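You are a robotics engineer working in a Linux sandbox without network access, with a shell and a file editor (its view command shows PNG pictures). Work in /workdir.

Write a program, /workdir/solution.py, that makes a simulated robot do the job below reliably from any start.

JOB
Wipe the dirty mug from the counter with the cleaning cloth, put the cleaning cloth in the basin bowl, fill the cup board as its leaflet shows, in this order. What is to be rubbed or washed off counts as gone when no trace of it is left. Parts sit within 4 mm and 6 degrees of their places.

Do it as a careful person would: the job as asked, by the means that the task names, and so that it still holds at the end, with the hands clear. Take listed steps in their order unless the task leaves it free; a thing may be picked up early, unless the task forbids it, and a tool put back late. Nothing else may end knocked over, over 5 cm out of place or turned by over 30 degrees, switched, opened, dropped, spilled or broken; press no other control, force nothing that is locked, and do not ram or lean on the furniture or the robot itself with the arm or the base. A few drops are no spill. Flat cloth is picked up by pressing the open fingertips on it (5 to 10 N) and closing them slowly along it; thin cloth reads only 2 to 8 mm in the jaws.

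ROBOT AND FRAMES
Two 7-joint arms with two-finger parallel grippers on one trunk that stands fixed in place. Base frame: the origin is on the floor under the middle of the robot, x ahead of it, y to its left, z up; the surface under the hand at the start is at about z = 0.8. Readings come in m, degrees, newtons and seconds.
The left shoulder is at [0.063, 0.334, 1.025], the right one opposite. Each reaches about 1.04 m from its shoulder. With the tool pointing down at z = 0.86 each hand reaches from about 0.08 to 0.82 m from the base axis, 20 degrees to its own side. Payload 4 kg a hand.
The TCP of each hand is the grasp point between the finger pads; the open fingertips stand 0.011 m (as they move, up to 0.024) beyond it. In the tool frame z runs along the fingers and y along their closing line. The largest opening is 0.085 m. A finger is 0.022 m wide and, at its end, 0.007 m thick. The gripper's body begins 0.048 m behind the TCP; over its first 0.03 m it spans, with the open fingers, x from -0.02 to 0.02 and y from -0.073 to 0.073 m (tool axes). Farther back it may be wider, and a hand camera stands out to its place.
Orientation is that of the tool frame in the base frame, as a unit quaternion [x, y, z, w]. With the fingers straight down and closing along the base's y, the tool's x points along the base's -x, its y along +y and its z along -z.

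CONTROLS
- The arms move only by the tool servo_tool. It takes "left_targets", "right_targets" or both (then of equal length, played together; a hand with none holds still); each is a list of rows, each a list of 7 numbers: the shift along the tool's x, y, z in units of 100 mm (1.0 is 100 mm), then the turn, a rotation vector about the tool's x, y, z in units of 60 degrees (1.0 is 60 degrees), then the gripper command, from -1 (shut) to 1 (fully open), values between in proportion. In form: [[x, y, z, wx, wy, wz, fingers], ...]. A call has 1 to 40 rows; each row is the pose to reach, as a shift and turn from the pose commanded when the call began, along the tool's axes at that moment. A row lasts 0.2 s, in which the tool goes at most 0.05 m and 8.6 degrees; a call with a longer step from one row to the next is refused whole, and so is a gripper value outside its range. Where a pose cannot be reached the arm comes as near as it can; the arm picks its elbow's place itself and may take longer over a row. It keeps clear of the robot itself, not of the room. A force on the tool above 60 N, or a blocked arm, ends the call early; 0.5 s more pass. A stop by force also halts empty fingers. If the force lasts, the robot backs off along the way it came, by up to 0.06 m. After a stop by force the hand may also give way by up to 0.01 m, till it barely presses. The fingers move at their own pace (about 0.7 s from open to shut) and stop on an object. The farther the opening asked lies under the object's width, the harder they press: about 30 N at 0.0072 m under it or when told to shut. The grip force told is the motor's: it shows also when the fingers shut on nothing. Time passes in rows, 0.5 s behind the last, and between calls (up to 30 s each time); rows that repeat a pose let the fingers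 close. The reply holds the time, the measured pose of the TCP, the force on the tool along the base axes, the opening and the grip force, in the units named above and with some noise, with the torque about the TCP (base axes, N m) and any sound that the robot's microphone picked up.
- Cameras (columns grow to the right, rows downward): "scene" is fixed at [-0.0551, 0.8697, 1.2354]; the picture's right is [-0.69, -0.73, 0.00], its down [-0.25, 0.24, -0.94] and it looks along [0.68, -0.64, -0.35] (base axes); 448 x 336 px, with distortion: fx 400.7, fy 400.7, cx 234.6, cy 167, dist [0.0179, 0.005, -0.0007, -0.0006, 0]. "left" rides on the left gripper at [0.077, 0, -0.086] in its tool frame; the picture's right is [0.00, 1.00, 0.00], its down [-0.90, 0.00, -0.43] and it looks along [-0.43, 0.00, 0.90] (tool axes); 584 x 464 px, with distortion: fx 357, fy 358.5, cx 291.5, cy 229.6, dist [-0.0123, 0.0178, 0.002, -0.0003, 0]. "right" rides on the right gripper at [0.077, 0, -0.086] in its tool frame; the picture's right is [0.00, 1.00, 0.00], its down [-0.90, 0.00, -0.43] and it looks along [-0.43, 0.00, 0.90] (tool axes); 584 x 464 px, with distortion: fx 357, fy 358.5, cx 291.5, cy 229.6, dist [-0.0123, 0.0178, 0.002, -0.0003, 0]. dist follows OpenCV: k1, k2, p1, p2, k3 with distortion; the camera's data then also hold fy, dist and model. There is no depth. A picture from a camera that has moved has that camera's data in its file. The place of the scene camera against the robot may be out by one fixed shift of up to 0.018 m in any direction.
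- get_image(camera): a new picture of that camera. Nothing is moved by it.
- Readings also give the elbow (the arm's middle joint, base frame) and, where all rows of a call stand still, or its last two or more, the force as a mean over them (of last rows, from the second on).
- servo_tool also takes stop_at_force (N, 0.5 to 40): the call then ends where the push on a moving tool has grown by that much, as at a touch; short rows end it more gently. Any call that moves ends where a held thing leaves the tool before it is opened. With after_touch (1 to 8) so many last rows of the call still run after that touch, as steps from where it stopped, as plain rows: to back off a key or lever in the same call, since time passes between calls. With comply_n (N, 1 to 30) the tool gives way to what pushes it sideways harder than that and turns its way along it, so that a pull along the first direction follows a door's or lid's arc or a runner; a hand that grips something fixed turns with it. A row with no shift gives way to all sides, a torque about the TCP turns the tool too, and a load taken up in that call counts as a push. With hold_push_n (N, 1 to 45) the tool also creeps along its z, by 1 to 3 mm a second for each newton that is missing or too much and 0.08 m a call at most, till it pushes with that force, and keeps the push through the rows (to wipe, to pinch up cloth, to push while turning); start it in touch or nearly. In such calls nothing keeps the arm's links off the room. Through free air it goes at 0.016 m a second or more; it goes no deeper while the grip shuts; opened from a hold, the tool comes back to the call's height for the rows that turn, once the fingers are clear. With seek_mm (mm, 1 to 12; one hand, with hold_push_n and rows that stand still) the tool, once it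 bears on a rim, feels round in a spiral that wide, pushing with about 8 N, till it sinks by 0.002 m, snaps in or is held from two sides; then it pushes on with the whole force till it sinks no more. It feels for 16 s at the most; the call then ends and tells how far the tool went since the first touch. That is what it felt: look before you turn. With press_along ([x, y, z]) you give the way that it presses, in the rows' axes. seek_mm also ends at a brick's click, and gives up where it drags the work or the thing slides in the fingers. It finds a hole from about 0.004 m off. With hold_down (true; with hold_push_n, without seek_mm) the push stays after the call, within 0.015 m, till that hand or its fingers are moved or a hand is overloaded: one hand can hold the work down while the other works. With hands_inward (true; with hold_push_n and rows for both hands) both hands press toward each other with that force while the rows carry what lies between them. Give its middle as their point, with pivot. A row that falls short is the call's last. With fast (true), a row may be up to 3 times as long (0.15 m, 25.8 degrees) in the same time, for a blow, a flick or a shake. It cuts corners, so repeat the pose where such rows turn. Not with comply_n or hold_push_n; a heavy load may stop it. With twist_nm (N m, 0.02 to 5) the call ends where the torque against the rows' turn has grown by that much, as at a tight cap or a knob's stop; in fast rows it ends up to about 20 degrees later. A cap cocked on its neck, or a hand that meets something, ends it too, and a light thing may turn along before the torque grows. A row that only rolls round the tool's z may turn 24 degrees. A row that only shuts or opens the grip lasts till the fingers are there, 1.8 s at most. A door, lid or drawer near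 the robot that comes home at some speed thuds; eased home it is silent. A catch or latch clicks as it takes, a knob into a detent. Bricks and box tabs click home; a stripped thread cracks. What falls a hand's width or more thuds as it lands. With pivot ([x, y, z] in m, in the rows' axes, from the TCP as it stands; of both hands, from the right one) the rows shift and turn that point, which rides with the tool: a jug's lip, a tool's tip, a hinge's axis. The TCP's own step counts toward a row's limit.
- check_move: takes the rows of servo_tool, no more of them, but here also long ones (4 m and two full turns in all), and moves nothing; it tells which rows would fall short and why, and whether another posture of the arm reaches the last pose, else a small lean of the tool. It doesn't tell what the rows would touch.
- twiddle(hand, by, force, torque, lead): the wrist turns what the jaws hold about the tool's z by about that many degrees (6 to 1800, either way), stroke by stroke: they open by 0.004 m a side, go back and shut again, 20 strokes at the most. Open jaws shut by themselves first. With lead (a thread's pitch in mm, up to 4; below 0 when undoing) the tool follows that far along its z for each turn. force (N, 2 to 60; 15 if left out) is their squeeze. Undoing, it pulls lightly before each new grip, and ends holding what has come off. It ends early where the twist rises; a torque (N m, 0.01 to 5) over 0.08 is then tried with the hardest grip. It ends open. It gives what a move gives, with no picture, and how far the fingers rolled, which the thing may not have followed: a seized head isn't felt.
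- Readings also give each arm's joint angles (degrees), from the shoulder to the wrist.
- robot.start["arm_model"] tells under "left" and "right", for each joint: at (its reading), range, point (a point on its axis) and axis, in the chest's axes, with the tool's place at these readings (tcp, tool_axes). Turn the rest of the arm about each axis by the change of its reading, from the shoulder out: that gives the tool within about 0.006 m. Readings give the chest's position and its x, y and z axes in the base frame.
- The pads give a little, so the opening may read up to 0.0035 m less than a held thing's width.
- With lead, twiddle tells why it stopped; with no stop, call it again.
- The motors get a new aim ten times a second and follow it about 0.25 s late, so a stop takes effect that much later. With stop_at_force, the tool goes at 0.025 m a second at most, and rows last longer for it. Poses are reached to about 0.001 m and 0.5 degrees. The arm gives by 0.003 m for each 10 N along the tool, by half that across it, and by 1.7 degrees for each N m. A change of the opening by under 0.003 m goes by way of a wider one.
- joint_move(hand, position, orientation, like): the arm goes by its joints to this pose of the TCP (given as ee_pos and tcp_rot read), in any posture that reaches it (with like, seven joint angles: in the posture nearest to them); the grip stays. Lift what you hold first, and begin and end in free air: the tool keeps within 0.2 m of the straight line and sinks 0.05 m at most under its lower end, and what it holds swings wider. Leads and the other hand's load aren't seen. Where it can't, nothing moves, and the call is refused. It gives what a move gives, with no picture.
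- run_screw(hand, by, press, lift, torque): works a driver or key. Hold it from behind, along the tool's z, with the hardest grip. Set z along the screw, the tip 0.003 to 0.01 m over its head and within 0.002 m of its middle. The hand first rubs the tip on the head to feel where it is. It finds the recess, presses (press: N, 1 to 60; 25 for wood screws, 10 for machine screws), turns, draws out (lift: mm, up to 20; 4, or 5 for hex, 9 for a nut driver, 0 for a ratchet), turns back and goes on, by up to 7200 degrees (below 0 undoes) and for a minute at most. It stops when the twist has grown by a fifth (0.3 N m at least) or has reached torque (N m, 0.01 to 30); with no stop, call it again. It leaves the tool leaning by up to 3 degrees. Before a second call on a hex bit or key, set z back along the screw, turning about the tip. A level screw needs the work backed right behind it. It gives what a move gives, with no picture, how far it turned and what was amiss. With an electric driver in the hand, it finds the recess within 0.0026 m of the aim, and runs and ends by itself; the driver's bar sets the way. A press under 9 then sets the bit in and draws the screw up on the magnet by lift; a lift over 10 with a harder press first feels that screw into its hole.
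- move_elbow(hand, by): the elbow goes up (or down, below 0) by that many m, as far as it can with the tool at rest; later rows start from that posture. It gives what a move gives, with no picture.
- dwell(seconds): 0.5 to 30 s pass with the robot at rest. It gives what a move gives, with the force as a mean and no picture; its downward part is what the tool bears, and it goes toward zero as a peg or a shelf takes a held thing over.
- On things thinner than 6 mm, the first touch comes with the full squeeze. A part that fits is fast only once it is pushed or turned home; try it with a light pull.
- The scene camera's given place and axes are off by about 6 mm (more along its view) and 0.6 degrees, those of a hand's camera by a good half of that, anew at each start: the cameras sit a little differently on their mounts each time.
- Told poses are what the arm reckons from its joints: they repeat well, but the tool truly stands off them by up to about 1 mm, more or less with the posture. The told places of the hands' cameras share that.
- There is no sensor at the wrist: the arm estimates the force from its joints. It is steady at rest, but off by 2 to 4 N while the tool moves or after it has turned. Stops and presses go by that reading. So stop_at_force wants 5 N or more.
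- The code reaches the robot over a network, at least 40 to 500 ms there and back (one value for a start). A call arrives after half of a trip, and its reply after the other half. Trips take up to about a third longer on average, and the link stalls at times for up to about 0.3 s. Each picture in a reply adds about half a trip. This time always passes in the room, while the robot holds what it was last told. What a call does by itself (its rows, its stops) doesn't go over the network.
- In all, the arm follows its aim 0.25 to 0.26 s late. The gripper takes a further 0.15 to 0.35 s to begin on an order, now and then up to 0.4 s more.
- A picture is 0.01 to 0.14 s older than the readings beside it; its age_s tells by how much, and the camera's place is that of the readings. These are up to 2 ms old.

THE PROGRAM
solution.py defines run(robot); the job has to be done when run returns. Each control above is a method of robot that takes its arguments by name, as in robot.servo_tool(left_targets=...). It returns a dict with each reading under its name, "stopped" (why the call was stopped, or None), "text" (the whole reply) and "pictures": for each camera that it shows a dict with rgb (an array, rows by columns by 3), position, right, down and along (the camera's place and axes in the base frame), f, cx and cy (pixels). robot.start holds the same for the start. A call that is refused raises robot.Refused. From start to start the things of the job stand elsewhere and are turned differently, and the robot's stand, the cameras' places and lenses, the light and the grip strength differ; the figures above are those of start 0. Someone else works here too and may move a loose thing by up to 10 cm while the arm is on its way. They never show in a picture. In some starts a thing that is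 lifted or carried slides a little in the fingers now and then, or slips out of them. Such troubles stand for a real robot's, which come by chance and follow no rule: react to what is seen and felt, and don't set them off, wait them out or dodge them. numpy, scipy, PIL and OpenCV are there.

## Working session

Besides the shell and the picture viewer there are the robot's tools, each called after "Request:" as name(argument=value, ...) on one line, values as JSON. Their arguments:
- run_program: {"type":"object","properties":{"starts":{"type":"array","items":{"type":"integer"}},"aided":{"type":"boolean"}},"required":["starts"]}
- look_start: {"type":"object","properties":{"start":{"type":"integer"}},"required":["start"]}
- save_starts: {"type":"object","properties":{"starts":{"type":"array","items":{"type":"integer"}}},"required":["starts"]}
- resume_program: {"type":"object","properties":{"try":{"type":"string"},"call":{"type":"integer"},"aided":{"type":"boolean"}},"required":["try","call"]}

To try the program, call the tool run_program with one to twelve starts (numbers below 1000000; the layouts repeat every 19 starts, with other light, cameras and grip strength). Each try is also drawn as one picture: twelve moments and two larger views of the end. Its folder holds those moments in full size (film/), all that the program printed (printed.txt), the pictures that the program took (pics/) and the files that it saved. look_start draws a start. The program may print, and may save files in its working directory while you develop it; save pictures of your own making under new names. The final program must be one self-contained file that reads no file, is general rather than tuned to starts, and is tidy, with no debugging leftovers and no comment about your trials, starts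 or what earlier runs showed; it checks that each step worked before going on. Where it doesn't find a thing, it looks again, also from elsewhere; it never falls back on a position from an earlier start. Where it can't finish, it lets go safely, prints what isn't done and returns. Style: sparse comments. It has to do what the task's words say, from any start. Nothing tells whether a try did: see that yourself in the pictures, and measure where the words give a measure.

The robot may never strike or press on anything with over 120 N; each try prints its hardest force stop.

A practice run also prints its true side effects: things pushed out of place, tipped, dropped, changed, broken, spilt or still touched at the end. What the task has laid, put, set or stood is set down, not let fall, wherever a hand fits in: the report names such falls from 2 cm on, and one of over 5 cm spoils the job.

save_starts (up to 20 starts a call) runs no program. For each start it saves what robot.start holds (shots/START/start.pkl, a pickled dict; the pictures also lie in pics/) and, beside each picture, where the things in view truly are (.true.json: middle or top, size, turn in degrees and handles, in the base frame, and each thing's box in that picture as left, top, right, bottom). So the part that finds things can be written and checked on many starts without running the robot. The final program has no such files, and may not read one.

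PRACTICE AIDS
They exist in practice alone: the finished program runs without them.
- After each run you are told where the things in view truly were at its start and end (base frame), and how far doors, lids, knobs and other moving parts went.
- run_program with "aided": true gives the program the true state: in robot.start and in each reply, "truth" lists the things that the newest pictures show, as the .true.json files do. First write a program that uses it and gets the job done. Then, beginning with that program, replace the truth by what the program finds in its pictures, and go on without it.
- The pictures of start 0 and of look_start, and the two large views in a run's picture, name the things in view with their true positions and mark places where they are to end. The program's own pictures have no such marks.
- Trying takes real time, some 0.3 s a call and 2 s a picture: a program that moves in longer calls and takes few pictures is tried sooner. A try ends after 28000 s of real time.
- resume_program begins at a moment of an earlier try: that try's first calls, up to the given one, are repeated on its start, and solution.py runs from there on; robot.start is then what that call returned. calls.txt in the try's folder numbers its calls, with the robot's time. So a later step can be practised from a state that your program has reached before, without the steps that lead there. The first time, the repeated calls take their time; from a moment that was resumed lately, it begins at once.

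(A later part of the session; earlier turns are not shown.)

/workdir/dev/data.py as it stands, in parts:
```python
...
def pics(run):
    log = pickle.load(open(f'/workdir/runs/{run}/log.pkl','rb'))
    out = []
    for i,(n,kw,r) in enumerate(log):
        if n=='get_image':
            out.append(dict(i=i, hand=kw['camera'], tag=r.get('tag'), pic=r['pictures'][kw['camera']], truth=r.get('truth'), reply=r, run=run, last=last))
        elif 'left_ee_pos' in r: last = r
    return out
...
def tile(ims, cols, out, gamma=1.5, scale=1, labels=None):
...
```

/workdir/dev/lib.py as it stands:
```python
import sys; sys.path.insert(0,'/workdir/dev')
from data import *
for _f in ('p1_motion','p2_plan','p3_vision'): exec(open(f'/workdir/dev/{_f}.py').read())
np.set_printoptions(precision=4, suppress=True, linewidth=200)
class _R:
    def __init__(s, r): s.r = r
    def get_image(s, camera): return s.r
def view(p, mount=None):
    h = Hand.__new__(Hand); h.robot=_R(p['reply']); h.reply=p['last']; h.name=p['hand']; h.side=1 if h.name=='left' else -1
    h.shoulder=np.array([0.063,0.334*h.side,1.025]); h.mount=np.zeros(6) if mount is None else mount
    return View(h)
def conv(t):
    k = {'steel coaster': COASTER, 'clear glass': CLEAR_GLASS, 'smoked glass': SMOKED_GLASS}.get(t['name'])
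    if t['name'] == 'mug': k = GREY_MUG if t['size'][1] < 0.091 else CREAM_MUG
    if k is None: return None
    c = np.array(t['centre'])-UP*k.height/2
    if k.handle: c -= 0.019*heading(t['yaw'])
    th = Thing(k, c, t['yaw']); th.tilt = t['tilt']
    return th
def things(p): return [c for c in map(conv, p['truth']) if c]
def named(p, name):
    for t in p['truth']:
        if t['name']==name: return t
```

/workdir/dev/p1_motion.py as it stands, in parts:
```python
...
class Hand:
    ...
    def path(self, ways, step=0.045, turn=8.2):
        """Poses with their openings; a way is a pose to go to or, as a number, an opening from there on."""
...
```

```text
truly, at the start (base frame, m): cleaning cloth middle [0.735, -0.432, 0.815], its own corners [[0.678, -0.424, 0.822], [0.762, -0.446, 0.834], [0.796, -0.363, 0.804], [0.715, -0.357, 0.813]], 41% lying open; mug middle [0.412, -0.222, 0.844], turned 17.0 degrees; basin bowl top [0.845, -0.05, 0.828], turned -90.0 degrees; cup board middle [0.626, 0.309, 0.81], turned -78.0 degrees; steel coaster middle [0.346, 0.08, 0.812], turned -1.0 degrees; mug middle [0.44, -0.086, 0.844], turned 169.0 degrees; steel coaster middle [0.348, 0.194, 0.812], turned -1.0 degrees; steel coaster middle [0.35, 0.308, 0.812], turned -1.0 degrees; clear glass middle [0.414, -0.345, 0.843], turned -76.0 degrees; steel coaster middle [0.352, 0.422, 0.812], turned -1.0 degrees; smoked glass middle [0.483, -0.472, 0.844], turned 31.0 degrees; towel middle [0.647, -0.064, 0.841], its own corners [[0.559, 0.123, 0.809], [0.519, -0.238, 0.809], [0.756, -0.245, 0.834], [0.756, 0.119, 0.832]], 45% lying open; long tray middle [0.349, 0.251, 0.804], turned -91.0 degrees
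truly, at the end (base frame, m): cleaning cloth middle [0.735, -0.432, 0.815], its own corners [[0.678, -0.424, 0.822], [0.762, -0.446, 0.834], [0.796, -0.363, 0.804], [0.715, -0.357, 0.813]], 41% lying open; mug middle [0.412, -0.222, 0.844], turned 17.0 degrees; basin bowl top [0.845, -0.05, 0.828], turned -90.0 degrees; cup board middle [0.626, 0.309, 0.81], turned -78.0 degrees; steel coaster middle [0.346, 0.08, 0.812], turned -1.0 degrees; mug middle [0.44, -0.086, 0.844], turned 169.0 degrees; steel coaster middle [0.348, 0.194, 0.812], turned -1.0 degrees; steel coaster middle [0.35, 0.308, 0.812], turned -1.0 degrees; clear glass middle [0.414, -0.345, 0.843], turned -76.0 degrees; steel coaster middle [0.352, 0.422, 0.812], turned -1.0 degrees; smoked glass middle [0.483, -0.472, 0.844], turned 31.0 degrees; towel middle [0.647, -0.064, 0.841], its own corners [[0.559, 0.123, 0.809], [0.519, -0.238, 0.809], [0.756, -0.245, 0.834], [0.756, 0.119, 0.832]], 45% lying open; pop-up plug middle [0.89, -0.05, 0.839], slid to -0.0 (shut 0.0, open 0.011); dish soap bottle middle [0.891, -0.662, 0.874], turned -152.0 degrees; tap lever middle [1.015, -0.032, 1.103], turned to -0.0 degrees (shut 0.0, open 24.0); top right vanity drawer middle [0.5, -0.504, 0.678], slid to 0.0 (shut 0.0, open 0.465)
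truly, parts that move: top left vanity drawer slides from 0 (shut) to 465 (open) mm: 0 at the start, 0 to 0 on the way, 0 at the end; tap lever turns from 0 (shut) to 24 (open) degrees: -0 at the start, -0 to -0 on the way, -0 at the end; tap heat collar turns from -45 (shut) to 45 (open) degrees: -33 at the start, -33 to -33 on the way, -33 at the end; top right vanity drawer slides from 0 (shut) to 465 (open) mm: 0 at the start, 0 to 0 on the way, 0 at the end; dish soap pump slides from 0 (shut) to 14 (open) mm: -0 at the start, -0 to -0 on the way, -0 at the end; pop-up plug slides from 0 (shut) to 11 (open) mm: -0 at the start, -0 to -0 on the way, -0 at the end
                                                                                                                                                                                                                                                                                                                                                                                                                                                                                                                                                                                                                                                                                                                                                                                                                                                                                                                                                                                                                                                                                                                                                                                                                                                                                                                                                                                                                                                                                                                                                                                                                                                                                                                                                                                           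                                                                                                                                                                                                                                                                                                                                                                                                                                                                                                                                                                                                                                                                                                                                                                                                       .

start 27: the program ran to its end; ended at 51 s after 30 calls; force stops 0; side effects: none; picture: runs/010_start27/film.png
truly, at the start (base frame, m): cleaning cloth middle [0.685, -0.332, 0.815], its own corners [[0.628, -0.324, 0.822], [0.712, -0.346, 0.834], [0.745, -0.263, 0.804], [0.665, -0.257, 0.813]], 41% lying open; mug middle [0.298, -0.202, 0.844], turned 88.0 degrees; basin bowl top [0.795, 0.05, 0.828], turned -90.0 degrees; cup board middle [0.614, 0.427, 0.81], turned -85.0 degrees; steel coaster middle [0.32, 0.248, 0.812], turned -9.0 degrees; mug middle [0.311, 0.02, 0.844], turned 92.0 degrees; steel coaster middle [0.338, 0.361, 0.812], turned -9.0 degrees; steel coaster middle [0.356, 0.474, 0.812], turned -9.0 degrees; clear glass middle [0.467, -0.464, 0.843], turned -106.0 degrees; steel coaster middle [0.387, 0.586, 0.812], turned 174.0 degrees; smoked glass middle [0.434, -0.227, 0.844], turned -101.0 degrees; towel middle [0.597, 0.036, 0.841], its own corners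 [[0.509, 0.223, 0.809], [0.469, -0.138, 0.809], [0.706, -0.145, 0.834], [0.706, 0.219, 0.832]], 45% lying open; long tray middle [0.347, 0.417, 0.804], turned -99.0 degrees
truly, at the end (base frame, m): cleaning cloth middle [0.685, -0.332, 0.815], its own corners [[0.628, -0.324, 0.822], [0.712, -0.346, 0.834], [0.745, -0.263, 0.804], [0.665, -0.257, 0.813]], 41% lying open; mug middle [0.298, -0.202, 0.844], turned 88.0 degrees; basin bowl top [0.795, 0.05, 0.828], turned -90.0 degrees; cup board middle [0.614, 0.427, 0.81], turned -85.0 degrees; steel coaster middle [0.32, 0.248, 0.812], turned -9.0 degrees; mug middle [0.311, 0.02, 0.844], turned 92.0 degrees; steel coaster middle [0.338, 0.361, 0.812], turned -9.0 degrees; steel coaster middle [0.356, 0.474, 0.812], turned -9.0 degrees; clear glass middle [0.467, -0.464, 0.843], turned -106.0 degrees; steel coaster middle [0.387, 0.586, 0.812], turned 174.0 degrees; smoked glass middle [0.434, -0.227, 0.844], turned -101.0 degrees; towel middle [0.597, 0.036, 0.841], its own corners [[0.509, 0.223, 0.809], [0.469, -0.138, 0.809], [0.706, -0.145, 0.834], [0.706, 0.219, 0.832]], 45% lying open; dish soap pump middle [0.839, -0.558, 0.968], slid to -0.0 (shut 0.0, open 0.014); dish soap bottle middle [0.841, -0.562, 0.874], turned -152.0 degrees; pop-up plug middle [0.84, 0.05, 0.839], slid to -0.0 (shut 0.0, open 0.011); tap lever middle [0.965, 0.067, 1.103], turned to -0.0 degrees (shut 0.0, open 24.0)
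truly, parts that move: dish soap pump slides from 0 (shut) to 14 (open) mm: -0 at the start, -0 to -0 on the way, -0 at the end; top right vanity drawer slides from 0 (shut) to 465 (open) mm: 0 at the start, 0 to 0 on the way, 0 at the end; tap lever turns from 0 (shut) to 24 (open) degrees: -0 at the start, -0 to -0 on the way, -0 at the end; tap heat collar turns from -45 (shut) to 45 (open) degrees: -33 at the start, -33 to -33 on the way, -33 at the end; top left vanity drawer slides from 0 (shut) to 465 (open) mm: 0 at the start, 0 to 0 on the way, 0 at the end; pop-up plug slides from 0 (shut) to 11 (open) mm: -0 at the start, -0 to -0 on the way, -0 at the end
                                                                                                                                                                                                                                                                                                                                                                                                                                                                                                                                                                                                                                                                                                                                                                                                                                                                                                                                                                                                                                                                                                                                                                                                                                                                                                                                                                                                                                                                                                                                                                                                                                                                                                                                                                                           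                                                                                                                                                                                                                                                                                                                                                                                                                                                                                                                                                                                                                                                                                                                                                                                                       .

start 29: the program ran to its end; ended at 60 s after 30 calls; force stops 0; side effects: none; picture: runs/010_start29/film.png
truly, at the start (base frame, m): cleaning cloth middle [0.735, -0.432, 0.815], its own corners [[0.678, -0.424, 0.822], [0.762, -0.446, 0.834], [0.796, -0.363, 0.804], [0.715, -0.357, 0.813]], 41% lying open; mug middle [0.364, -0.291, 0.844], turned 60.0 degrees; basin bowl top [0.845, -0.05, 0.828], turned -90.0 degrees; cup board middle [0.65, 0.346, 0.81], turned -94.0 degrees; steel coaster middle [0.349, 0.073, 0.812], turned -9.0 degrees; mug middle [0.345, -0.098, 0.844], turned -90.0 degrees; steel coaster middle [0.366, 0.186, 0.812], turned -9.0 degrees; steel coaster middle [0.384, 0.298, 0.812], turned -9.0 degrees; clear glass middle [0.397, -0.515, 0.843], turned 42.0 degrees; steel coaster middle [0.401, 0.423, 0.812], turned -20.0 degrees; smoked glass middle [0.508, -0.364, 0.844], turned -87.0 degrees; towel middle [0.647, -0.064, 0.841], its own corners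 [[0.559, 0.123, 0.809], [0.519, -0.238, 0.809], [0.756, -0.245, 0.834], [0.756, 0.119, 0.832]], 45% lying open; long tray middle [0.375, 0.242, 0.804], turned -99.0 degrees
truly, at the end (base frame, m): cleaning cloth middle [0.735, -0.432, 0.815], its own corners [[0.678, -0.424, 0.822], [0.762, -0.446, 0.834], [0.796, -0.363, 0.804], [0.715, -0.357, 0.813]], 41% lying open; mug middle [0.364, -0.291, 0.844], turned 60.0 degrees; basin bowl top [0.845, -0.05, 0.828], turned -90.0 degrees; cup board middle [0.65, 0.346, 0.81], turned -94.0 degrees; steel coaster middle [0.349, 0.073, 0.812], turned -9.0 degrees; mug middle [0.345, -0.098, 0.844], turned -90.0 degrees; steel coaster middle [0.366, 0.186, 0.812], turned -9.0 degrees; steel coaster middle [0.384, 0.298, 0.812], turned -9.0 degrees; clear glass middle [0.397, -0.515, 0.843], turned 42.0 degrees; steel coaster middle [0.401, 0.423, 0.812], turned -20.0 degrees; smoked glass middle [0.508, -0.364, 0.844], turned -87.0 degrees; towel middle [0.647, -0.064, 0.841], its own corners [[0.559, 0.123, 0.809], [0.519, -0.238, 0.809], [0.756, -0.245, 0.834], [0.756, 0.119, 0.832]], 45% lying open; pop-up plug middle [0.89, -0.05, 0.839], slid to -0.0 (shut 0.0, open 0.011); dish soap bottle middle [0.891, -0.662, 0.874], turned -152.0 degrees; tap lever middle [1.015, -0.032, 1.103], turned to -0.0 degrees (shut 0.0, open 24.0); top right vanity drawer middle [0.5, -0.504, 0.678], slid to 0.0 (shut 0.0, open 0.465)
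truly, parts that move: top left vanity drawer slides from 0 (shut) to 465 (open) mm: 0 at the start, 0 to 0 on the way, 0 at the end; tap lever turns from 0 (shut) to 24 (open) degrees: -0 at the start, -0 to -0 on the way, -0 at the end; tap heat collar turns from -45 (shut) to 45 (open) degrees: -33 at the start, -33 to -33 on the way, -33 at the end; top right vanity drawer slides from 0 (shut) to 465 (open) mm: 0 at the start, 0 to 0 on the way, 0 at the end; dish soap pump slides from 0 (shut) to 14 (open) mm: -0 at the start, -0 to -0 on the way, -0 at the end; pop-up plug slides from 0 (shut) to 11 (open) mm: -0 at the start, -0 to -0 on the way, -0 at the end
                                                                                                                                                                                                                                                                                                                                                                                                                                                                                                                                                                                                                                                                                                                                                                                                                                                                                                                                                                                                                                                                                                                                                                                                                                                                                                                                                                                                                                                                                                                                                                                                                                                                                                                                                                                           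                                                                                                                                                                                                                                                                                                                                                                                                                                                                                                                                                                                                                                                                                                                                                                                                       .

start 30: the program ran to its end; ended at 50 s after 30 calls; force stops 0; side effects: none; picture: runs/010_start30/film.png
truly, at the start (base frame, m): cleaning cloth middle [0.735, -0.332, 0.815], its own corners [[0.678, -0.324, 0.822], [0.762, -0.346, 0.834], [0.795, -0.263, 0.804], [0.715, -0.257, 0.813]], 41% lying open; mug middle [0.409, -0.174, 0.844], turned -103.0 degrees; basin bowl top [0.845, 0.05, 0.828], turned -90.0 degrees; cup board middle [0.639, 0.423, 0.81], turned -79.0 degrees; steel coaster middle [0.366, 0.189, 0.812], turned 3.0 degrees; mug middle [0.391, -0.018, 0.844], turned -21.0 degrees; steel coaster middle [0.36, 0.303, 0.812], turned 3.0 degrees; steel coaster middle [0.355, 0.416, 0.812], turned 3.0 degrees; clear glass middle [0.357, -0.345, 0.843], turned 67.0 degrees; steel coaster middle [0.349, 0.53, 0.812], turned 3.0 degrees; smoked glass middle [0.529, -0.34, 0.844], turned -43.0 degrees; towel middle [0.647, 0.036, 0.841], its own corners [[0.559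, 0.223, 0.809], [0.519, -0.138, 0.809], [0.756, -0.145, 0.834], [0.756, 0.219, 0.832]], 45% lying open; long tray middle [0.357, 0.36, 0.804], turned -87.0 degrees
truly, at the end (base frame, m): cleaning cloth middle [0.735, -0.332, 0.815], its own corners [[0.678, -0.324, 0.822], [0.762, -0.346, 0.834], [0.795, -0.263, 0.804], [0.715, -0.257, 0.813]], 41% lying open; mug middle [0.409, -0.174, 0.844], turned -103.0 degrees; basin bowl top [0.845, 0.05, 0.828], turned -90.0 degrees; cup board middle [0.639, 0.423, 0.81], turned -79.0 degrees; steel coaster middle [0.366, 0.189, 0.812], turned 3.0 degrees; mug middle [0.391, -0.018, 0.844], turned -21.0 degrees; steel coaster middle [0.36, 0.303, 0.812], turned 3.0 degrees; steel coaster middle [0.355, 0.416, 0.812], turned 3.0 degrees; clear glass middle [0.357, -0.345, 0.843], turned 67.0 degrees; steel coaster middle [0.349, 0.53, 0.812], turned 3.0 degrees; smoked glass middle [0.529, -0.34, 0.844], turned -43.0 degrees; towel middle [0.647, 0.036, 0.841], its own corners [[0.559, 0.223, 0.809], [0.519, -0.138, 0.809], [0.756, -0.145, 0.834], [0.756, 0.219, 0.832]], 45% lying open; dish soap pump middle [0.889, -0.558, 0.968], slid to -0.0 (shut 0.0, open 0.014); dish soap bottle middle [0.891, -0.562, 0.874], turned -152.0 degrees; pop-up plug middle [0.89, 0.05, 0.839], slid to -0.0 (shut 0.0, open 0.011); tap lever middle [1.015, 0.067, 1.103], turned to -0.0 degrees (shut 0.0, open 24.0)
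truly, parts that move: top right vanity drawer slides from 0 (shut) to 465 (open) mm: 0 at the start, 0 to 0 on the way, 0 at the end; dish soap pump slides from 0 (shut) to 14 (open) mm: -0 at the start, -0 to -0 on the way, -0 at the end; tap lever turns from 0 (shut) to 24 (open) degrees: -0 at the start, -0 to -0 on the way, -0 at the end; tap heat collar turns from -45 (shut) to 45 (open) degrees: -33 at the start, -33 to -33 on the way, -33 at the end; top left vanity drawer slides from 0 (shut) to 465 (open) mm: 0 at the start, 0 to 0 on the way, 0 at the end; pop-up plug slides from 0 (shut) to 11 (open) mm: -0 at the start, -0 to -0 on the way, -0 at the end
                                                                                                                                                                                                                                                                                                                                                                                                                                                                                                                                                                                                                                                                                                                                                                                                                                                                                                                                                                                                                                                                                                                                                                                                                                                                                                                                                                                                                                                                                                                                                                                                                                                                                                                                                                                           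                                                                                                                                                                                                                                                                                                                                                                                                                                                                                                                                                                                                                                                                                                                                                                                                       .

start 31: the program ran to its end; ended at 48 s after 30 calls; force stops 0; side effects: none; picture: runs/010_start31/film.png
truly, at the start (base frame, m): cleaning cloth middle [0.735, -0.382, 0.815], its own corners [[0.678, -0.374, 0.822], [0.762, -0.396, 0.834], [0.795, -0.313, 0.804], [0.715, -0.307, 0.813]], 41% lying open; mug middle [0.371, -0.206, 0.844], turned -117.0 degrees; basin bowl top [0.845, 0.0, 0.828], turned -90.0 degrees; cup board middle [0.647, 0.382, 0.81], turned -83.0 degrees; steel coaster middle [0.353, 0.14, 0.812], turned -8.0 degrees; mug middle [0.432, -0.041, 0.844], turned -25.0 degrees; steel coaster middle [0.369, 0.252, 0.812], turned -8.0 degrees; steel coaster middle [0.385, 0.365, 0.812], turned -8.0 degrees; clear glass middle [0.434, -0.404, 0.843], turned -55.0 degrees; steel coaster middle [0.401, 0.478, 0.812], turned -8.0 degrees; smoked glass middle [0.523, -0.278, 0.844], turned 175.0 degrees; towel middle [0.647, -0.014, 0.841], its own corners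 [[0.559, 0.173, 0.809], [0.519, -0.188, 0.809], [0.756, -0.195, 0.834], [0.756, 0.169, 0.832]], 45% lying open; long tray middle [0.377, 0.309, 0.804], turned -98.0 degrees
truly, at the end (base frame, m): cleaning cloth middle [0.735, -0.382, 0.815], its own corners [[0.678, -0.374, 0.822], [0.762, -0.396, 0.834], [0.795, -0.313, 0.804], [0.715, -0.307, 0.813]], 41% lying open; mug middle [0.371, -0.206, 0.844], turned -117.0 degrees; basin bowl top [0.845, 0.0, 0.828], turned -90.0 degrees; cup board middle [0.647, 0.382, 0.81], turned -83.0 degrees; steel coaster middle [0.353, 0.14, 0.812], turned -8.0 degrees; mug middle [0.432, -0.041, 0.844], turned -25.0 degrees; steel coaster middle [0.369, 0.252, 0.812], turned -8.0 degrees; steel coaster middle [0.385, 0.365, 0.812], turned -8.0 degrees; clear glass middle [0.434, -0.404, 0.843], turned -55.0 degrees; steel coaster middle [0.401, 0.478, 0.812], turned -8.0 degrees; smoked glass middle [0.523, -0.278, 0.844], turned 175.0 degrees; towel middle [0.647, -0.014, 0.841], its own corners [[0.559, 0.173, 0.809], [0.519, -0.188, 0.809], [0.756, -0.195, 0.834], [0.756, 0.169, 0.832]], 45% lying open; pop-up plug middle [0.89, 0.0, 0.839], slid to -0.0 (shut 0.0, open 0.011); dish soap bottle middle [0.891, -0.612, 0.874], turned -152.0 degrees; tap lever middle [1.015, 0.017, 1.103], turned to -0.0 degrees (shut 0.0, open 24.0); top right vanity drawer middle [0.5, -0.454, 0.678], slid to 0.0 (shut 0.0, open 0.465)
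truly, parts that move: top right vanity drawer slides from 0 (shut) to 465 (open) mm: 0 at the start, 0 to 0 on the way, 0 at the end; top left vanity drawer slides from 0 (shut) to 465 (open) mm: 0 at the start, 0 to 0 on the way, 0 at the end; tap lever turns from 0 (shut) to 24 (open) degrees: -0 at the start, -0 to -0 on the way, -0 at the end; tap heat collar turns from -45 (shut) to 45 (open) degrees: -33 at the start, -33 to -33 on the way, -33 at the end; dish soap pump slides from 0 (shut) to 14 (open) mm: -0 at the start, -0 to -0 on the way, -0 at the end; pop-up plug slides from 0 (shut) to 11 (open) mm: -0 at the start, -0 to -0 on the way, -0 at the end
                                                                                                                                                                                                                                                                                                                                                                                                                                                                                                                                                                                                                                                                                                                                                                                                                                                                                                                                                                                                                                                                                                                                                                                                                                                                                                                                                                                                                                                                                                                                                                                                                                                                                                                                                                                           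                                                                                                                                                                                                                                                                                                                                                                                                                                                                                                                                                                                                                                                                                                                                                                                                       .

start 34: the program ran to its end; ended at 63 s after 30 calls; force stops 0; side effects: none; picture: runs/010_start34/film.png
truly, at the start (base frame, m): cleaning cloth middle [0.735, -0.382, 0.815], its own corners [[0.678, -0.374, 0.822], [0.762, -0.396, 0.834], [0.795, -0.313, 0.804], [0.715, -0.307, 0.813]], 41% lying open; mug middle [0.403, -0.228, 0.844], turned -40.0 degrees; basin bowl top [0.845, 0.0, 0.828], turned -90.0 degrees; cup board middle [0.666, 0.378, 0.81], turned -91.0 degrees; steel coaster middle [0.364, 0.154, 0.812], turned -2.0 degrees; mug middle [0.411, -0.059, 0.844], turned -95.0 degrees; steel coaster middle [0.368, 0.267, 0.812], turned -2.0 degrees; steel coaster middle [0.372, 0.381, 0.812], turned -2.0 degrees; clear glass middle [0.357, -0.395, 0.843], turned 0.0 degrees; steel coaster middle [0.377, 0.495, 0.812], turned -2.0 degrees; smoked glass middle [0.473, -0.382, 0.844], turned -25.0 degrees; towel middle [0.647, -0.014, 0.841], its own corners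 [[0.559, 0.173, 0.809], [0.519, -0.188, 0.809], [0.756, -0.195, 0.834], [0.756, 0.169, 0.832]], 45% lying open; long tray middle [0.37, 0.324, 0.804], turned -92.0 degrees
truly, at the end (base frame, m): cleaning cloth middle [0.735, -0.382, 0.815], its own corners [[0.678, -0.374, 0.822], [0.762, -0.396, 0.834], [0.795, -0.313, 0.804], [0.715, -0.307, 0.813]], 41% lying open; mug middle [0.403, -0.228, 0.844], turned -40.0 degrees; basin bowl top [0.845, 0.0, 0.828], turned -90.0 degrees; cup board middle [0.666, 0.378, 0.81], turned -91.0 degrees; steel coaster middle [0.364, 0.154, 0.812], turned -2.0 degrees; mug middle [0.411, -0.059, 0.844], turned -95.0 degrees; steel coaster middle [0.368, 0.267, 0.812], turned -2.0 degrees; steel coaster middle [0.372, 0.381, 0.812], turned -2.0 degrees; clear glass middle [0.357, -0.395, 0.843], turned 0.0 degrees; steel coaster middle [0.377, 0.495, 0.812], turned -2.0 degrees; smoked glass middle [0.473, -0.382, 0.844], turned -25.0 degrees; towel middle [0.647, -0.014, 0.841], its own corners [[0.559, 0.173, 0.809], [0.519, -0.188, 0.809], [0.756, -0.195, 0.834], [0.756, 0.169, 0.832]], 45% lying open; pop-up plug middle [0.89, 0.0, 0.839], slid to -0.0 (shut 0.0, open 0.011); dish soap bottle middle [0.891, -0.612, 0.874], turned -152.0 degrees; tap lever middle [1.015, 0.017, 1.103], turned to -0.0 degrees (shut 0.0, open 24.0); tray middle [0.971, -0.555, 0.808], turned -90.0 degrees
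truly, parts that move: tap lever turns from 0 (shut) to 24 (open) degrees: -0 at the start, -0 to -0 on the way, -0 at the end; tap heat collar turns from -45 (shut) to 45 (open) degrees: -33 at the start, -33 to -33 on the way, -33 at the end; dish soap pump slides from 0 (shut) to 14 (open) mm: -0 at the start, -0 to -0 on the way, -0 at the end; hand wash pump slides from 0 (shut) to 14 (open) mm: -0 at the start, -0 to -0 on the way, -0 at the end; pop-up plug slides from 0 (shut) to 11 (open) mm: -0 at the start, -0 to -0 on the way, -0 at the end
                                                                                                                                                                                                                                                                                                                                                                                                                                                                                                                                                                                                                                                                                                                                                                                                                                                                                                                                                                                                                                                                                                                                                                                                                                                                                                                                                                                                                                                                                                                                                                                                                                                                                                                                                                                                                                                                                                                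                                                                                                                                                                                                                                                                                                                                                                                                                                                                                                                                                                                                                                                                                  .

start 16: the program ran to its end; ended at 61 s after 30 calls; force stops 0; side effects: none; picture: runs/010_start16/film.png
truly, at the start (base frame, m): cleaning cloth middle [0.785, -0.382, 0.815], its own corners [[0.728, -0.374, 0.822], [0.812, -0.396, 0.834], [0.845, -0.313, 0.804], [0.765, -0.307, 0.813]], 41% lying open; mug middle [0.352, -0.321, 0.844], turned 107.0 degrees; basin bowl top [0.895, 0.0, 0.828], turned -90.0 degrees; cup board middle [0.701, 0.37, 0.81], turned -83.0 degrees; steel coaster middle [0.414, 0.12, 0.812], turned -5.0 degrees; mug middle [0.48, -0.046, 0.844], turned -97.0 degrees; steel coaster middle [0.424, 0.233, 0.812], turned -5.0 degrees; steel coaster middle [0.434, 0.347, 0.812], turned -5.0 degrees; clear glass middle [0.56, -0.449, 0.843], turned 137.0 degrees; steel coaster middle [0.444, 0.46, 0.812], turned -5.0 degrees; smoked glass middle [0.579, -0.288, 0.844], turned -178.0 degrees; towel middle [0.697, -0.014, 0.841], its own corners [[0.609, 0.173, 0.809], [0.569, -0.188, 0.809], [0.806, -0.195, 0.834], [0.806, 0.169, 0.832]], 45% lying open; long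 tray middle [0.429, 0.29, 0.804], turned -95.0 degrees
truly, at the end (base frame, m): cleaning cloth middle [0.785, -0.382, 0.815], its own corners [[0.728, -0.374, 0.822], [0.812, -0.396, 0.834], [0.845, -0.313, 0.804], [0.765, -0.307, 0.813]], 41% lying open; mug middle [0.352, -0.321, 0.844], turned 107.0 degrees; basin bowl top [0.895, 0.0, 0.828], turned -90.0 degrees; cup board middle [0.701, 0.37, 0.81], turned -83.0 degrees; steel coaster middle [0.414, 0.12, 0.812], turned -5.0 degrees; mug middle [0.48, -0.046, 0.844], turned -97.0 degrees; steel coaster middle [0.424, 0.233, 0.812], turned -5.0 degrees; steel coaster middle [0.434, 0.347, 0.812], turned -5.0 degrees; clear glass middle [0.56, -0.449, 0.843], turned 137.0 degrees; steel coaster middle [0.444, 0.46, 0.812], turned -5.0 degrees; smoked glass middle [0.579, -0.288, 0.844], turned -178.0 degrees; towel middle [0.697, -0.014, 0.841], its own corners [[0.609, 0.173, 0.809], [0.569, -0.188, 0.809], [0.806, -0.195, 0.834], [0.806, 0.169, 0.832]], 45% lying open; pop-up plug middle [0.94, 0.0, 0.839], slid to -0.0 (shut 0.0, open 0.011); dish soap bottle middle [0.941, -0.612, 0.874], turned -152.0 degrees; tap lever middle [1.065, 0.017, 1.103], turned to -0.0 degrees (shut 0.0, open 24.0); top right vanity drawer middle [0.55, -0.454, 0.678], slid to 0.0 (shut 0.0, open 0.465)
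truly, parts that move: top right vanity drawer slides from 0 (shut) to 465 (open) mm: 0 at the start, 0 to 0 on the way, 0 at the end; top left vanity drawer slides from 0 (shut) to 465 (open) mm: 0 at the start, 0 to 0 on the way, 0 at the end; tap lever turns from 0 (shut) to 24 (open) degrees: -0 at the start, -0 to -0 on the way, -0 at the end; pop-up plug slides from 0 (shut) to 11 (open) mm: -0 at the start, -0 to -0 on the way, -0 at the end; dish soap pump slides from 0 (shut) to 14 (open) mm: -0 at the start, -0 to -0 on the way, -0 at the end
                                                                                                                                                                                                                                                                                                                                                                                                                                                                                                                                                                                                                                                                                                                                                                                                                                                                                                                                                                                                                                                                                                                                                                                                                                                                                                                                                                                                                                                                                                                                                                                                                                                                                                                                                                                                                                                                                                                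                                                                                                                                                                                                                                                                                                                                                                                                                                                                                                                                                                                                                                                                                  .

start 36: the program ran to its end; ended at 48 s after 30 calls; force stops 0; side effects: none; picture: runs/010_start36/film.png
truly, at the start (base frame, m): cleaning cloth middle [0.735, -0.432, 0.815], its own corners [[0.678, -0.424, 0.822], [0.762, -0.446, 0.834], [0.795, -0.363, 0.804], [0.715, -0.357, 0.813]], 41% lying open; mug middle [0.331, -0.258, 0.844], turned -95.0 degrees; basin bowl top [0.845, -0.05, 0.828], turned -90.0 degrees; cup board middle [0.62, 0.325, 0.81], turned -87.0 degrees; steel coaster middle [0.369, 0.04, 0.812], turned 0.0 degrees; mug middle [0.392, -0.11, 0.844], turned 13.0 degrees; steel coaster middle [0.369, 0.154, 0.812], turned 0.0 degrees; steel coaster middle [0.369, 0.268, 0.812], turned 0.0 degrees; clear glass middle [0.349, -0.483, 0.843], turned -74.0 degrees; steel coaster middle [0.369, 0.382, 0.812], turned 0.0 degrees; smoked glass middle [0.523, -0.512, 0.844], turned -32.0 degrees; towel middle [0.647, -0.064, 0.841], its own corners [[0.559, 0.123, 0.809], [0.519, -0.238, 0.809], [0.756, -0.245, 0.834], [0.756, 0.119, 0.832]], 45% lying open; long tray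 middle [0.369, 0.211, 0.804], turned -90.0 degrees; pop-up plug middle [0.89, -0.05, 0.839], slid to -0.0 (shut 0.0, open 0.011)
truly, at the end (base frame, m): cleaning cloth middle [0.735, -0.432, 0.815], its own corners [[0.678, -0.424, 0.822], [0.762, -0.446, 0.834], [0.795, -0.363, 0.804], [0.715, -0.357, 0.813]], 41% lying open; mug middle [0.331, -0.258, 0.844], turned -95.0 degrees; basin bowl top [0.845, -0.05, 0.828], turned -90.0 degrees; cup board middle [0.62, 0.325, 0.81], turned -87.0 degrees; steel coaster middle [0.369, 0.04, 0.812], turned 0.0 degrees; mug middle [0.392, -0.11, 0.844], turned 13.0 degrees; steel coaster middle [0.369, 0.154, 0.812], turned 0.0 degrees; steel coaster middle [0.369, 0.268, 0.812], turned 0.0 degrees; clear glass middle [0.349, -0.483, 0.843], turned -74.0 degrees; steel coaster middle [0.369, 0.382, 0.812], turned 0.0 degrees; smoked glass middle [0.523, -0.512, 0.844], turned -32.0 degrees; towel middle [0.647, -0.064, 0.841], its own corners [[0.559, 0.123, 0.809], [0.519, -0.238, 0.809], [0.756, -0.245, 0.834], [0.756, 0.119, 0.832]], 45% lying open; dish soap pump middle [0.889, -0.658, 0.968], slid to -0.0 (shut 0.0, open 0.014); pop-up plug middle [0.89, -0.05, 0.839], slid to -0.0 (shut 0.0, open 0.011); dish soap bottle middle [0.891, -0.662, 0.874], turned -152.0 degrees; tap lever middle [1.015, -0.033, 1.103], turned to -0.0 degrees (shut 0.0, open 24.0)
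truly, parts that move: pop-up plug slides from 0 (shut) to 11 (open) mm: -0 at the start, -0 to -0 on the way, -0 at the end; top left vanity drawer slides from 0 (shut) to 465 (open) mm: 0 at the start, 0 to 0 on the way, 0 at the end; tap lever turns from 0 (shut) to 24 (open) degrees: -0 at the start, -0 to -0 on the way, -0 at the end; tap heat collar turns from -45 (shut) to 45 (open) degrees: -33 at the start, -33 to -33 on the way, -33 at the end; top right vanity drawer slides from 0 (shut) to 465 (open) mm: 0 at the start, 0 to 0 on the way, 0 at the end; dish soap pump slides from 0 (shut) to 14 (open) mm: -0 at the start, -0 to -0 on the way, -0 at the end
                                                                                                                                                                                                                                                                                                                                                                                                                                                                                                                                                                                                                                                                                                                                                                                                                                                                                                                                                                                                                                                                                                                                                                                                                                                                                                                                                                                                                                                                                                                                                                                                                                                                                                                                                                                           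                                                                                                                                                                                                                                                                                                                                                                                                                                                                                                                                                                                                                                                                                                                                                                                                       .

start 37: the program ran to its end; ended at 54 s after 30 calls; force stops 0; side effects: none; picture: runs/010_start37/film.png
truly, at the start (base frame, m): cleaning cloth middle [0.685, -0.382, 0.815], its own corners [[0.628, -0.374, 0.822], [0.712, -0.396, 0.834], [0.745, -0.313, 0.804], [0.665, -0.307, 0.813]], 41% lying open; mug middle [0.386, -0.253, 0.844], turned 142.0 degrees; basin bowl top [0.795, 0.0, 0.828], turned -90.0 degrees; cup board middle [0.624, 0.373, 0.81], turned -89.0 degrees; steel coaster middle [0.304, 0.072, 0.812], turned -4.0 degrees; mug middle [0.395, -0.074, 0.844], turned 176.0 degrees; steel coaster middle [0.312, 0.186, 0.812], turned -4.0 degrees; steel coaster middle [0.32, 0.3, 0.812], turned -4.0 degrees; clear glass middle [0.262, -0.397, 0.843], turned -87.0 degrees; steel coaster middle [0.328, 0.413, 0.812], turned -4.0 degrees; smoked glass middle [0.367, -0.394, 0.844], turned 3.0 degrees; towel middle [0.597, -0.014, 0.841], its own corners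 [[0.509, 0.173, 0.809], [0.469, -0.188, 0.809], [0.706, -0.195, 0.834], [0.706, 0.169, 0.832]], 45% lying open; long tray middle [0.316, 0.243, 0.804], turned -94.0 degrees
truly, at the end (base frame, m): cleaning cloth middle [0.685, -0.382, 0.815], its own corners [[0.628, -0.374, 0.822], [0.712, -0.396, 0.834], [0.745, -0.313, 0.804], [0.665, -0.307, 0.813]], 41% lying open; mug middle [0.386, -0.253, 0.844], turned 142.0 degrees; basin bowl top [0.795, 0.0, 0.828], turned -90.0 degrees; cup board middle [0.624, 0.373, 0.81], turned -89.0 degrees; steel coaster middle [0.304, 0.072, 0.812], turned -4.0 degrees; mug middle [0.395, -0.074, 0.844], turned 176.0 degrees; steel coaster middle [0.312, 0.186, 0.812], turned -4.0 degrees; steel coaster middle [0.32, 0.3, 0.812], turned -4.0 degrees; clear glass middle [0.262, -0.397, 0.843], turned -87.0 degrees; steel coaster middle [0.328, 0.413, 0.812], turned -4.0 degrees; smoked glass middle [0.367, -0.394, 0.844], turned 3.0 degrees; towel middle [0.597, -0.014, 0.841], its own corners [[0.509, 0.173, 0.809], [0.469, -0.188, 0.809], [0.706, -0.195, 0.834], [0.706, 0.169, 0.832]], 45% lying open; pop-up plug middle [0.84, 0.0, 0.839], slid to -0.0 (shut 0.0, open 0.011); dish soap bottle middle [0.841, -0.612, 0.874], turned -152.0 degrees; tap lever middle [0.965, 0.017, 1.103], turned to -0.0 degrees (shut 0.0, open 24.0); tray middle [0.921, -0.555, 0.808], turned -90.0 degrees
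truly, parts that move: dish soap pump slides from 0 (shut) to 14 (open) mm: -0 at the start, -0 to -0 on the way, -0 at the end; tap lever turns from 0 (shut) to 24 (open) degrees: -0 at the start, -0 to -0 on the way, -0 at the end; tap heat collar turns from -45 (shut) to 45 (open) degrees: -33 at the start, -33 to -33 on the way, -33 at the end; pop-up plug slides from 0 (shut) to 11 (open) mm: -0 at the start, -0 to -0 on the way, -0 at the end; hand wash pump slides from 0 (shut) to 14 (open) mm: -0 at the start, -0 to -0 on the way, -0 at the end
                                                                                                                                                                                                                                                                                                                                                                                                                                                                                                                                                                                                                                                                                                                                                                                                                                                                                                                                                                                                                                                                                                                                                                                                                                                                                                                                                                                                                                                                                                                                                                                                                                                                                                                                                                                                                                                                                                                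                                                                                                                                                                                                                                                                                                                                                                                                                                                                                                                                                                                                                                                                                  .

start 33: the program ran to its end; ended at 48 s after 30 calls; force stops 0; side effects: none; picture: runs/010_start33/film.png
truly, at the start (base frame, m): cleaning cloth middle [0.735, -0.382, 0.815], its own corners [[0.678, -0.374, 0.822], [0.762, -0.396, 0.834], [0.795, -0.313, 0.804], [0.715, -0.307, 0.813]], 41% lying open; mug middle [0.347, -0.206, 0.844], turned -172.0 degrees; basin bowl top [0.845, 0.0, 0.828], turned -90.0 degrees; cup board middle [0.682, 0.381, 0.81], turned -87.0 degrees; steel coaster middle [0.468, -0.017, 0.808], turned 172.0 degrees; mug middle [0.306, -0.03, 0.844], turned -137.0 degrees; steel coaster middle [0.436, 0.201, 0.812], turned -142.0 degrees; steel coaster middle [0.432, 0.416, 0.812], turned -1.0 degrees; clear glass middle [0.341, -0.379, 0.843], turned 141.0 degrees; steel coaster middle [0.433, 0.53, 0.812], turned -1.0 degrees; smoked glass middle [0.513, -0.29, 0.844], turned -87.0 degrees; towel middle [0.647, -0.014, 0.841], its own corners [[0.559, 0.173, 0.809], [0.519, -0.188, 0.809], [0.756, -0.195, 0.834], [0.756, 0.169, 0.832]], 45% lying open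; pop-up plug middle [0.89, 0.0, 0.839], slid to -0.0 (shut 0.0, open 0.011); long tray middle [0.431, 0.359, 0.804], turned -91.0 degrees
truly, at the end (base frame, m): cleaning cloth middle [0.735, -0.382, 0.815], its own corners [[0.678, -0.374, 0.822], [0.762, -0.396, 0.834], [0.795, -0.313, 0.804], [0.715, -0.307, 0.813]], 41% lying open; mug middle [0.347, -0.206, 0.844], turned -172.0 degrees; basin bowl top [0.845, 0.0, 0.828], turned -90.0 degrees; cup board middle [0.682, 0.381, 0.81], turned -87.0 degrees; steel coaster middle [0.468, -0.017, 0.808], turned 172.0 degrees; mug middle [0.306, -0.03, 0.844], turned -137.0 degrees; steel coaster middle [0.436, 0.201, 0.812], turned -142.0 degrees; steel coaster middle [0.432, 0.416, 0.812], turned -1.0 degrees; clear glass middle [0.341, -0.379, 0.843], turned 141.0 degrees; steel coaster middle [0.433, 0.53, 0.812], turned -1.0 degrees; smoked glass middle [0.513, -0.29, 0.844], turned -87.0 degrees; towel middle [0.647, -0.014, 0.841], its own corners [[0.559, 0.173, 0.809], [0.519, -0.188, 0.809], [0.756, -0.195, 0.834], [0.756, 0.169, 0.832]], 45% lying open; pop-up plug middle [0.89, 0.0, 0.839], slid to -0.0 (shut 0.0, open 0.011); dish soap bottle middle [0.891, -0.612, 0.874], turned -152.0 degrees; tap lever middle [1.015, 0.017, 1.103], turned to -0.0 degrees (shut 0.0, open 24.0); tray middle [0.971, -0.555, 0.808], turned -90.0 degrees
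truly, parts that move: pop-up plug slides from 0 (shut) to 11 (open) mm: -0 at the start, -0 to -0 on the way, -0 at the end; tap lever turns from 0 (shut) to 24 (open) degrees: -0 at the start, -0 to -0 on the way, -0 at the end; tap heat collar turns from -45 (shut) to 45 (open) degrees: -33 at the start, -33 to -33 on the way, -33 at the end; dish soap pump slides from 0 (shut) to 14 (open) mm: -0 at the start, -0 to -0 on the way, -0 at the end; hand wash pump slides from 0 (shut) to 14 (open) mm: -0 at the start, -0 to -0 on the way, -0 at the end
                                                                                                                                                                                                                                                                                                                                                                                                                                                                                                                                                                                                                                                                                                                                                                                                                                                                                                                                                                                                                                                                                                                                                                                                                                                                                                                                                                                                                                                                                                                                                                                                                                                                                                                                                                                                                                                                                                                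                                                                                                                                                                                                                                                                                                                                                                                                                                                                                                                                                                                                                                                                                  .
```

```bash
cd /workdir
echo "R10 = [f'010_start{s}' for s in (19,21,24,27,29,30,31,34,16,36,37,33)]" >> dev/data.py
grep -l "NOT THERE" runs/010*/printed.txt; python3 - <<'E'
import sys; sys.path.insert(0,'/workdir/dev')
from data import *
S=pics('010_start37')
tile([p['pic']['rgb'] for p in S],5,'/tmp/a.png',scale=0.55,labels=[p['tag'] for p in S])
E
```

```text
(no output)
```

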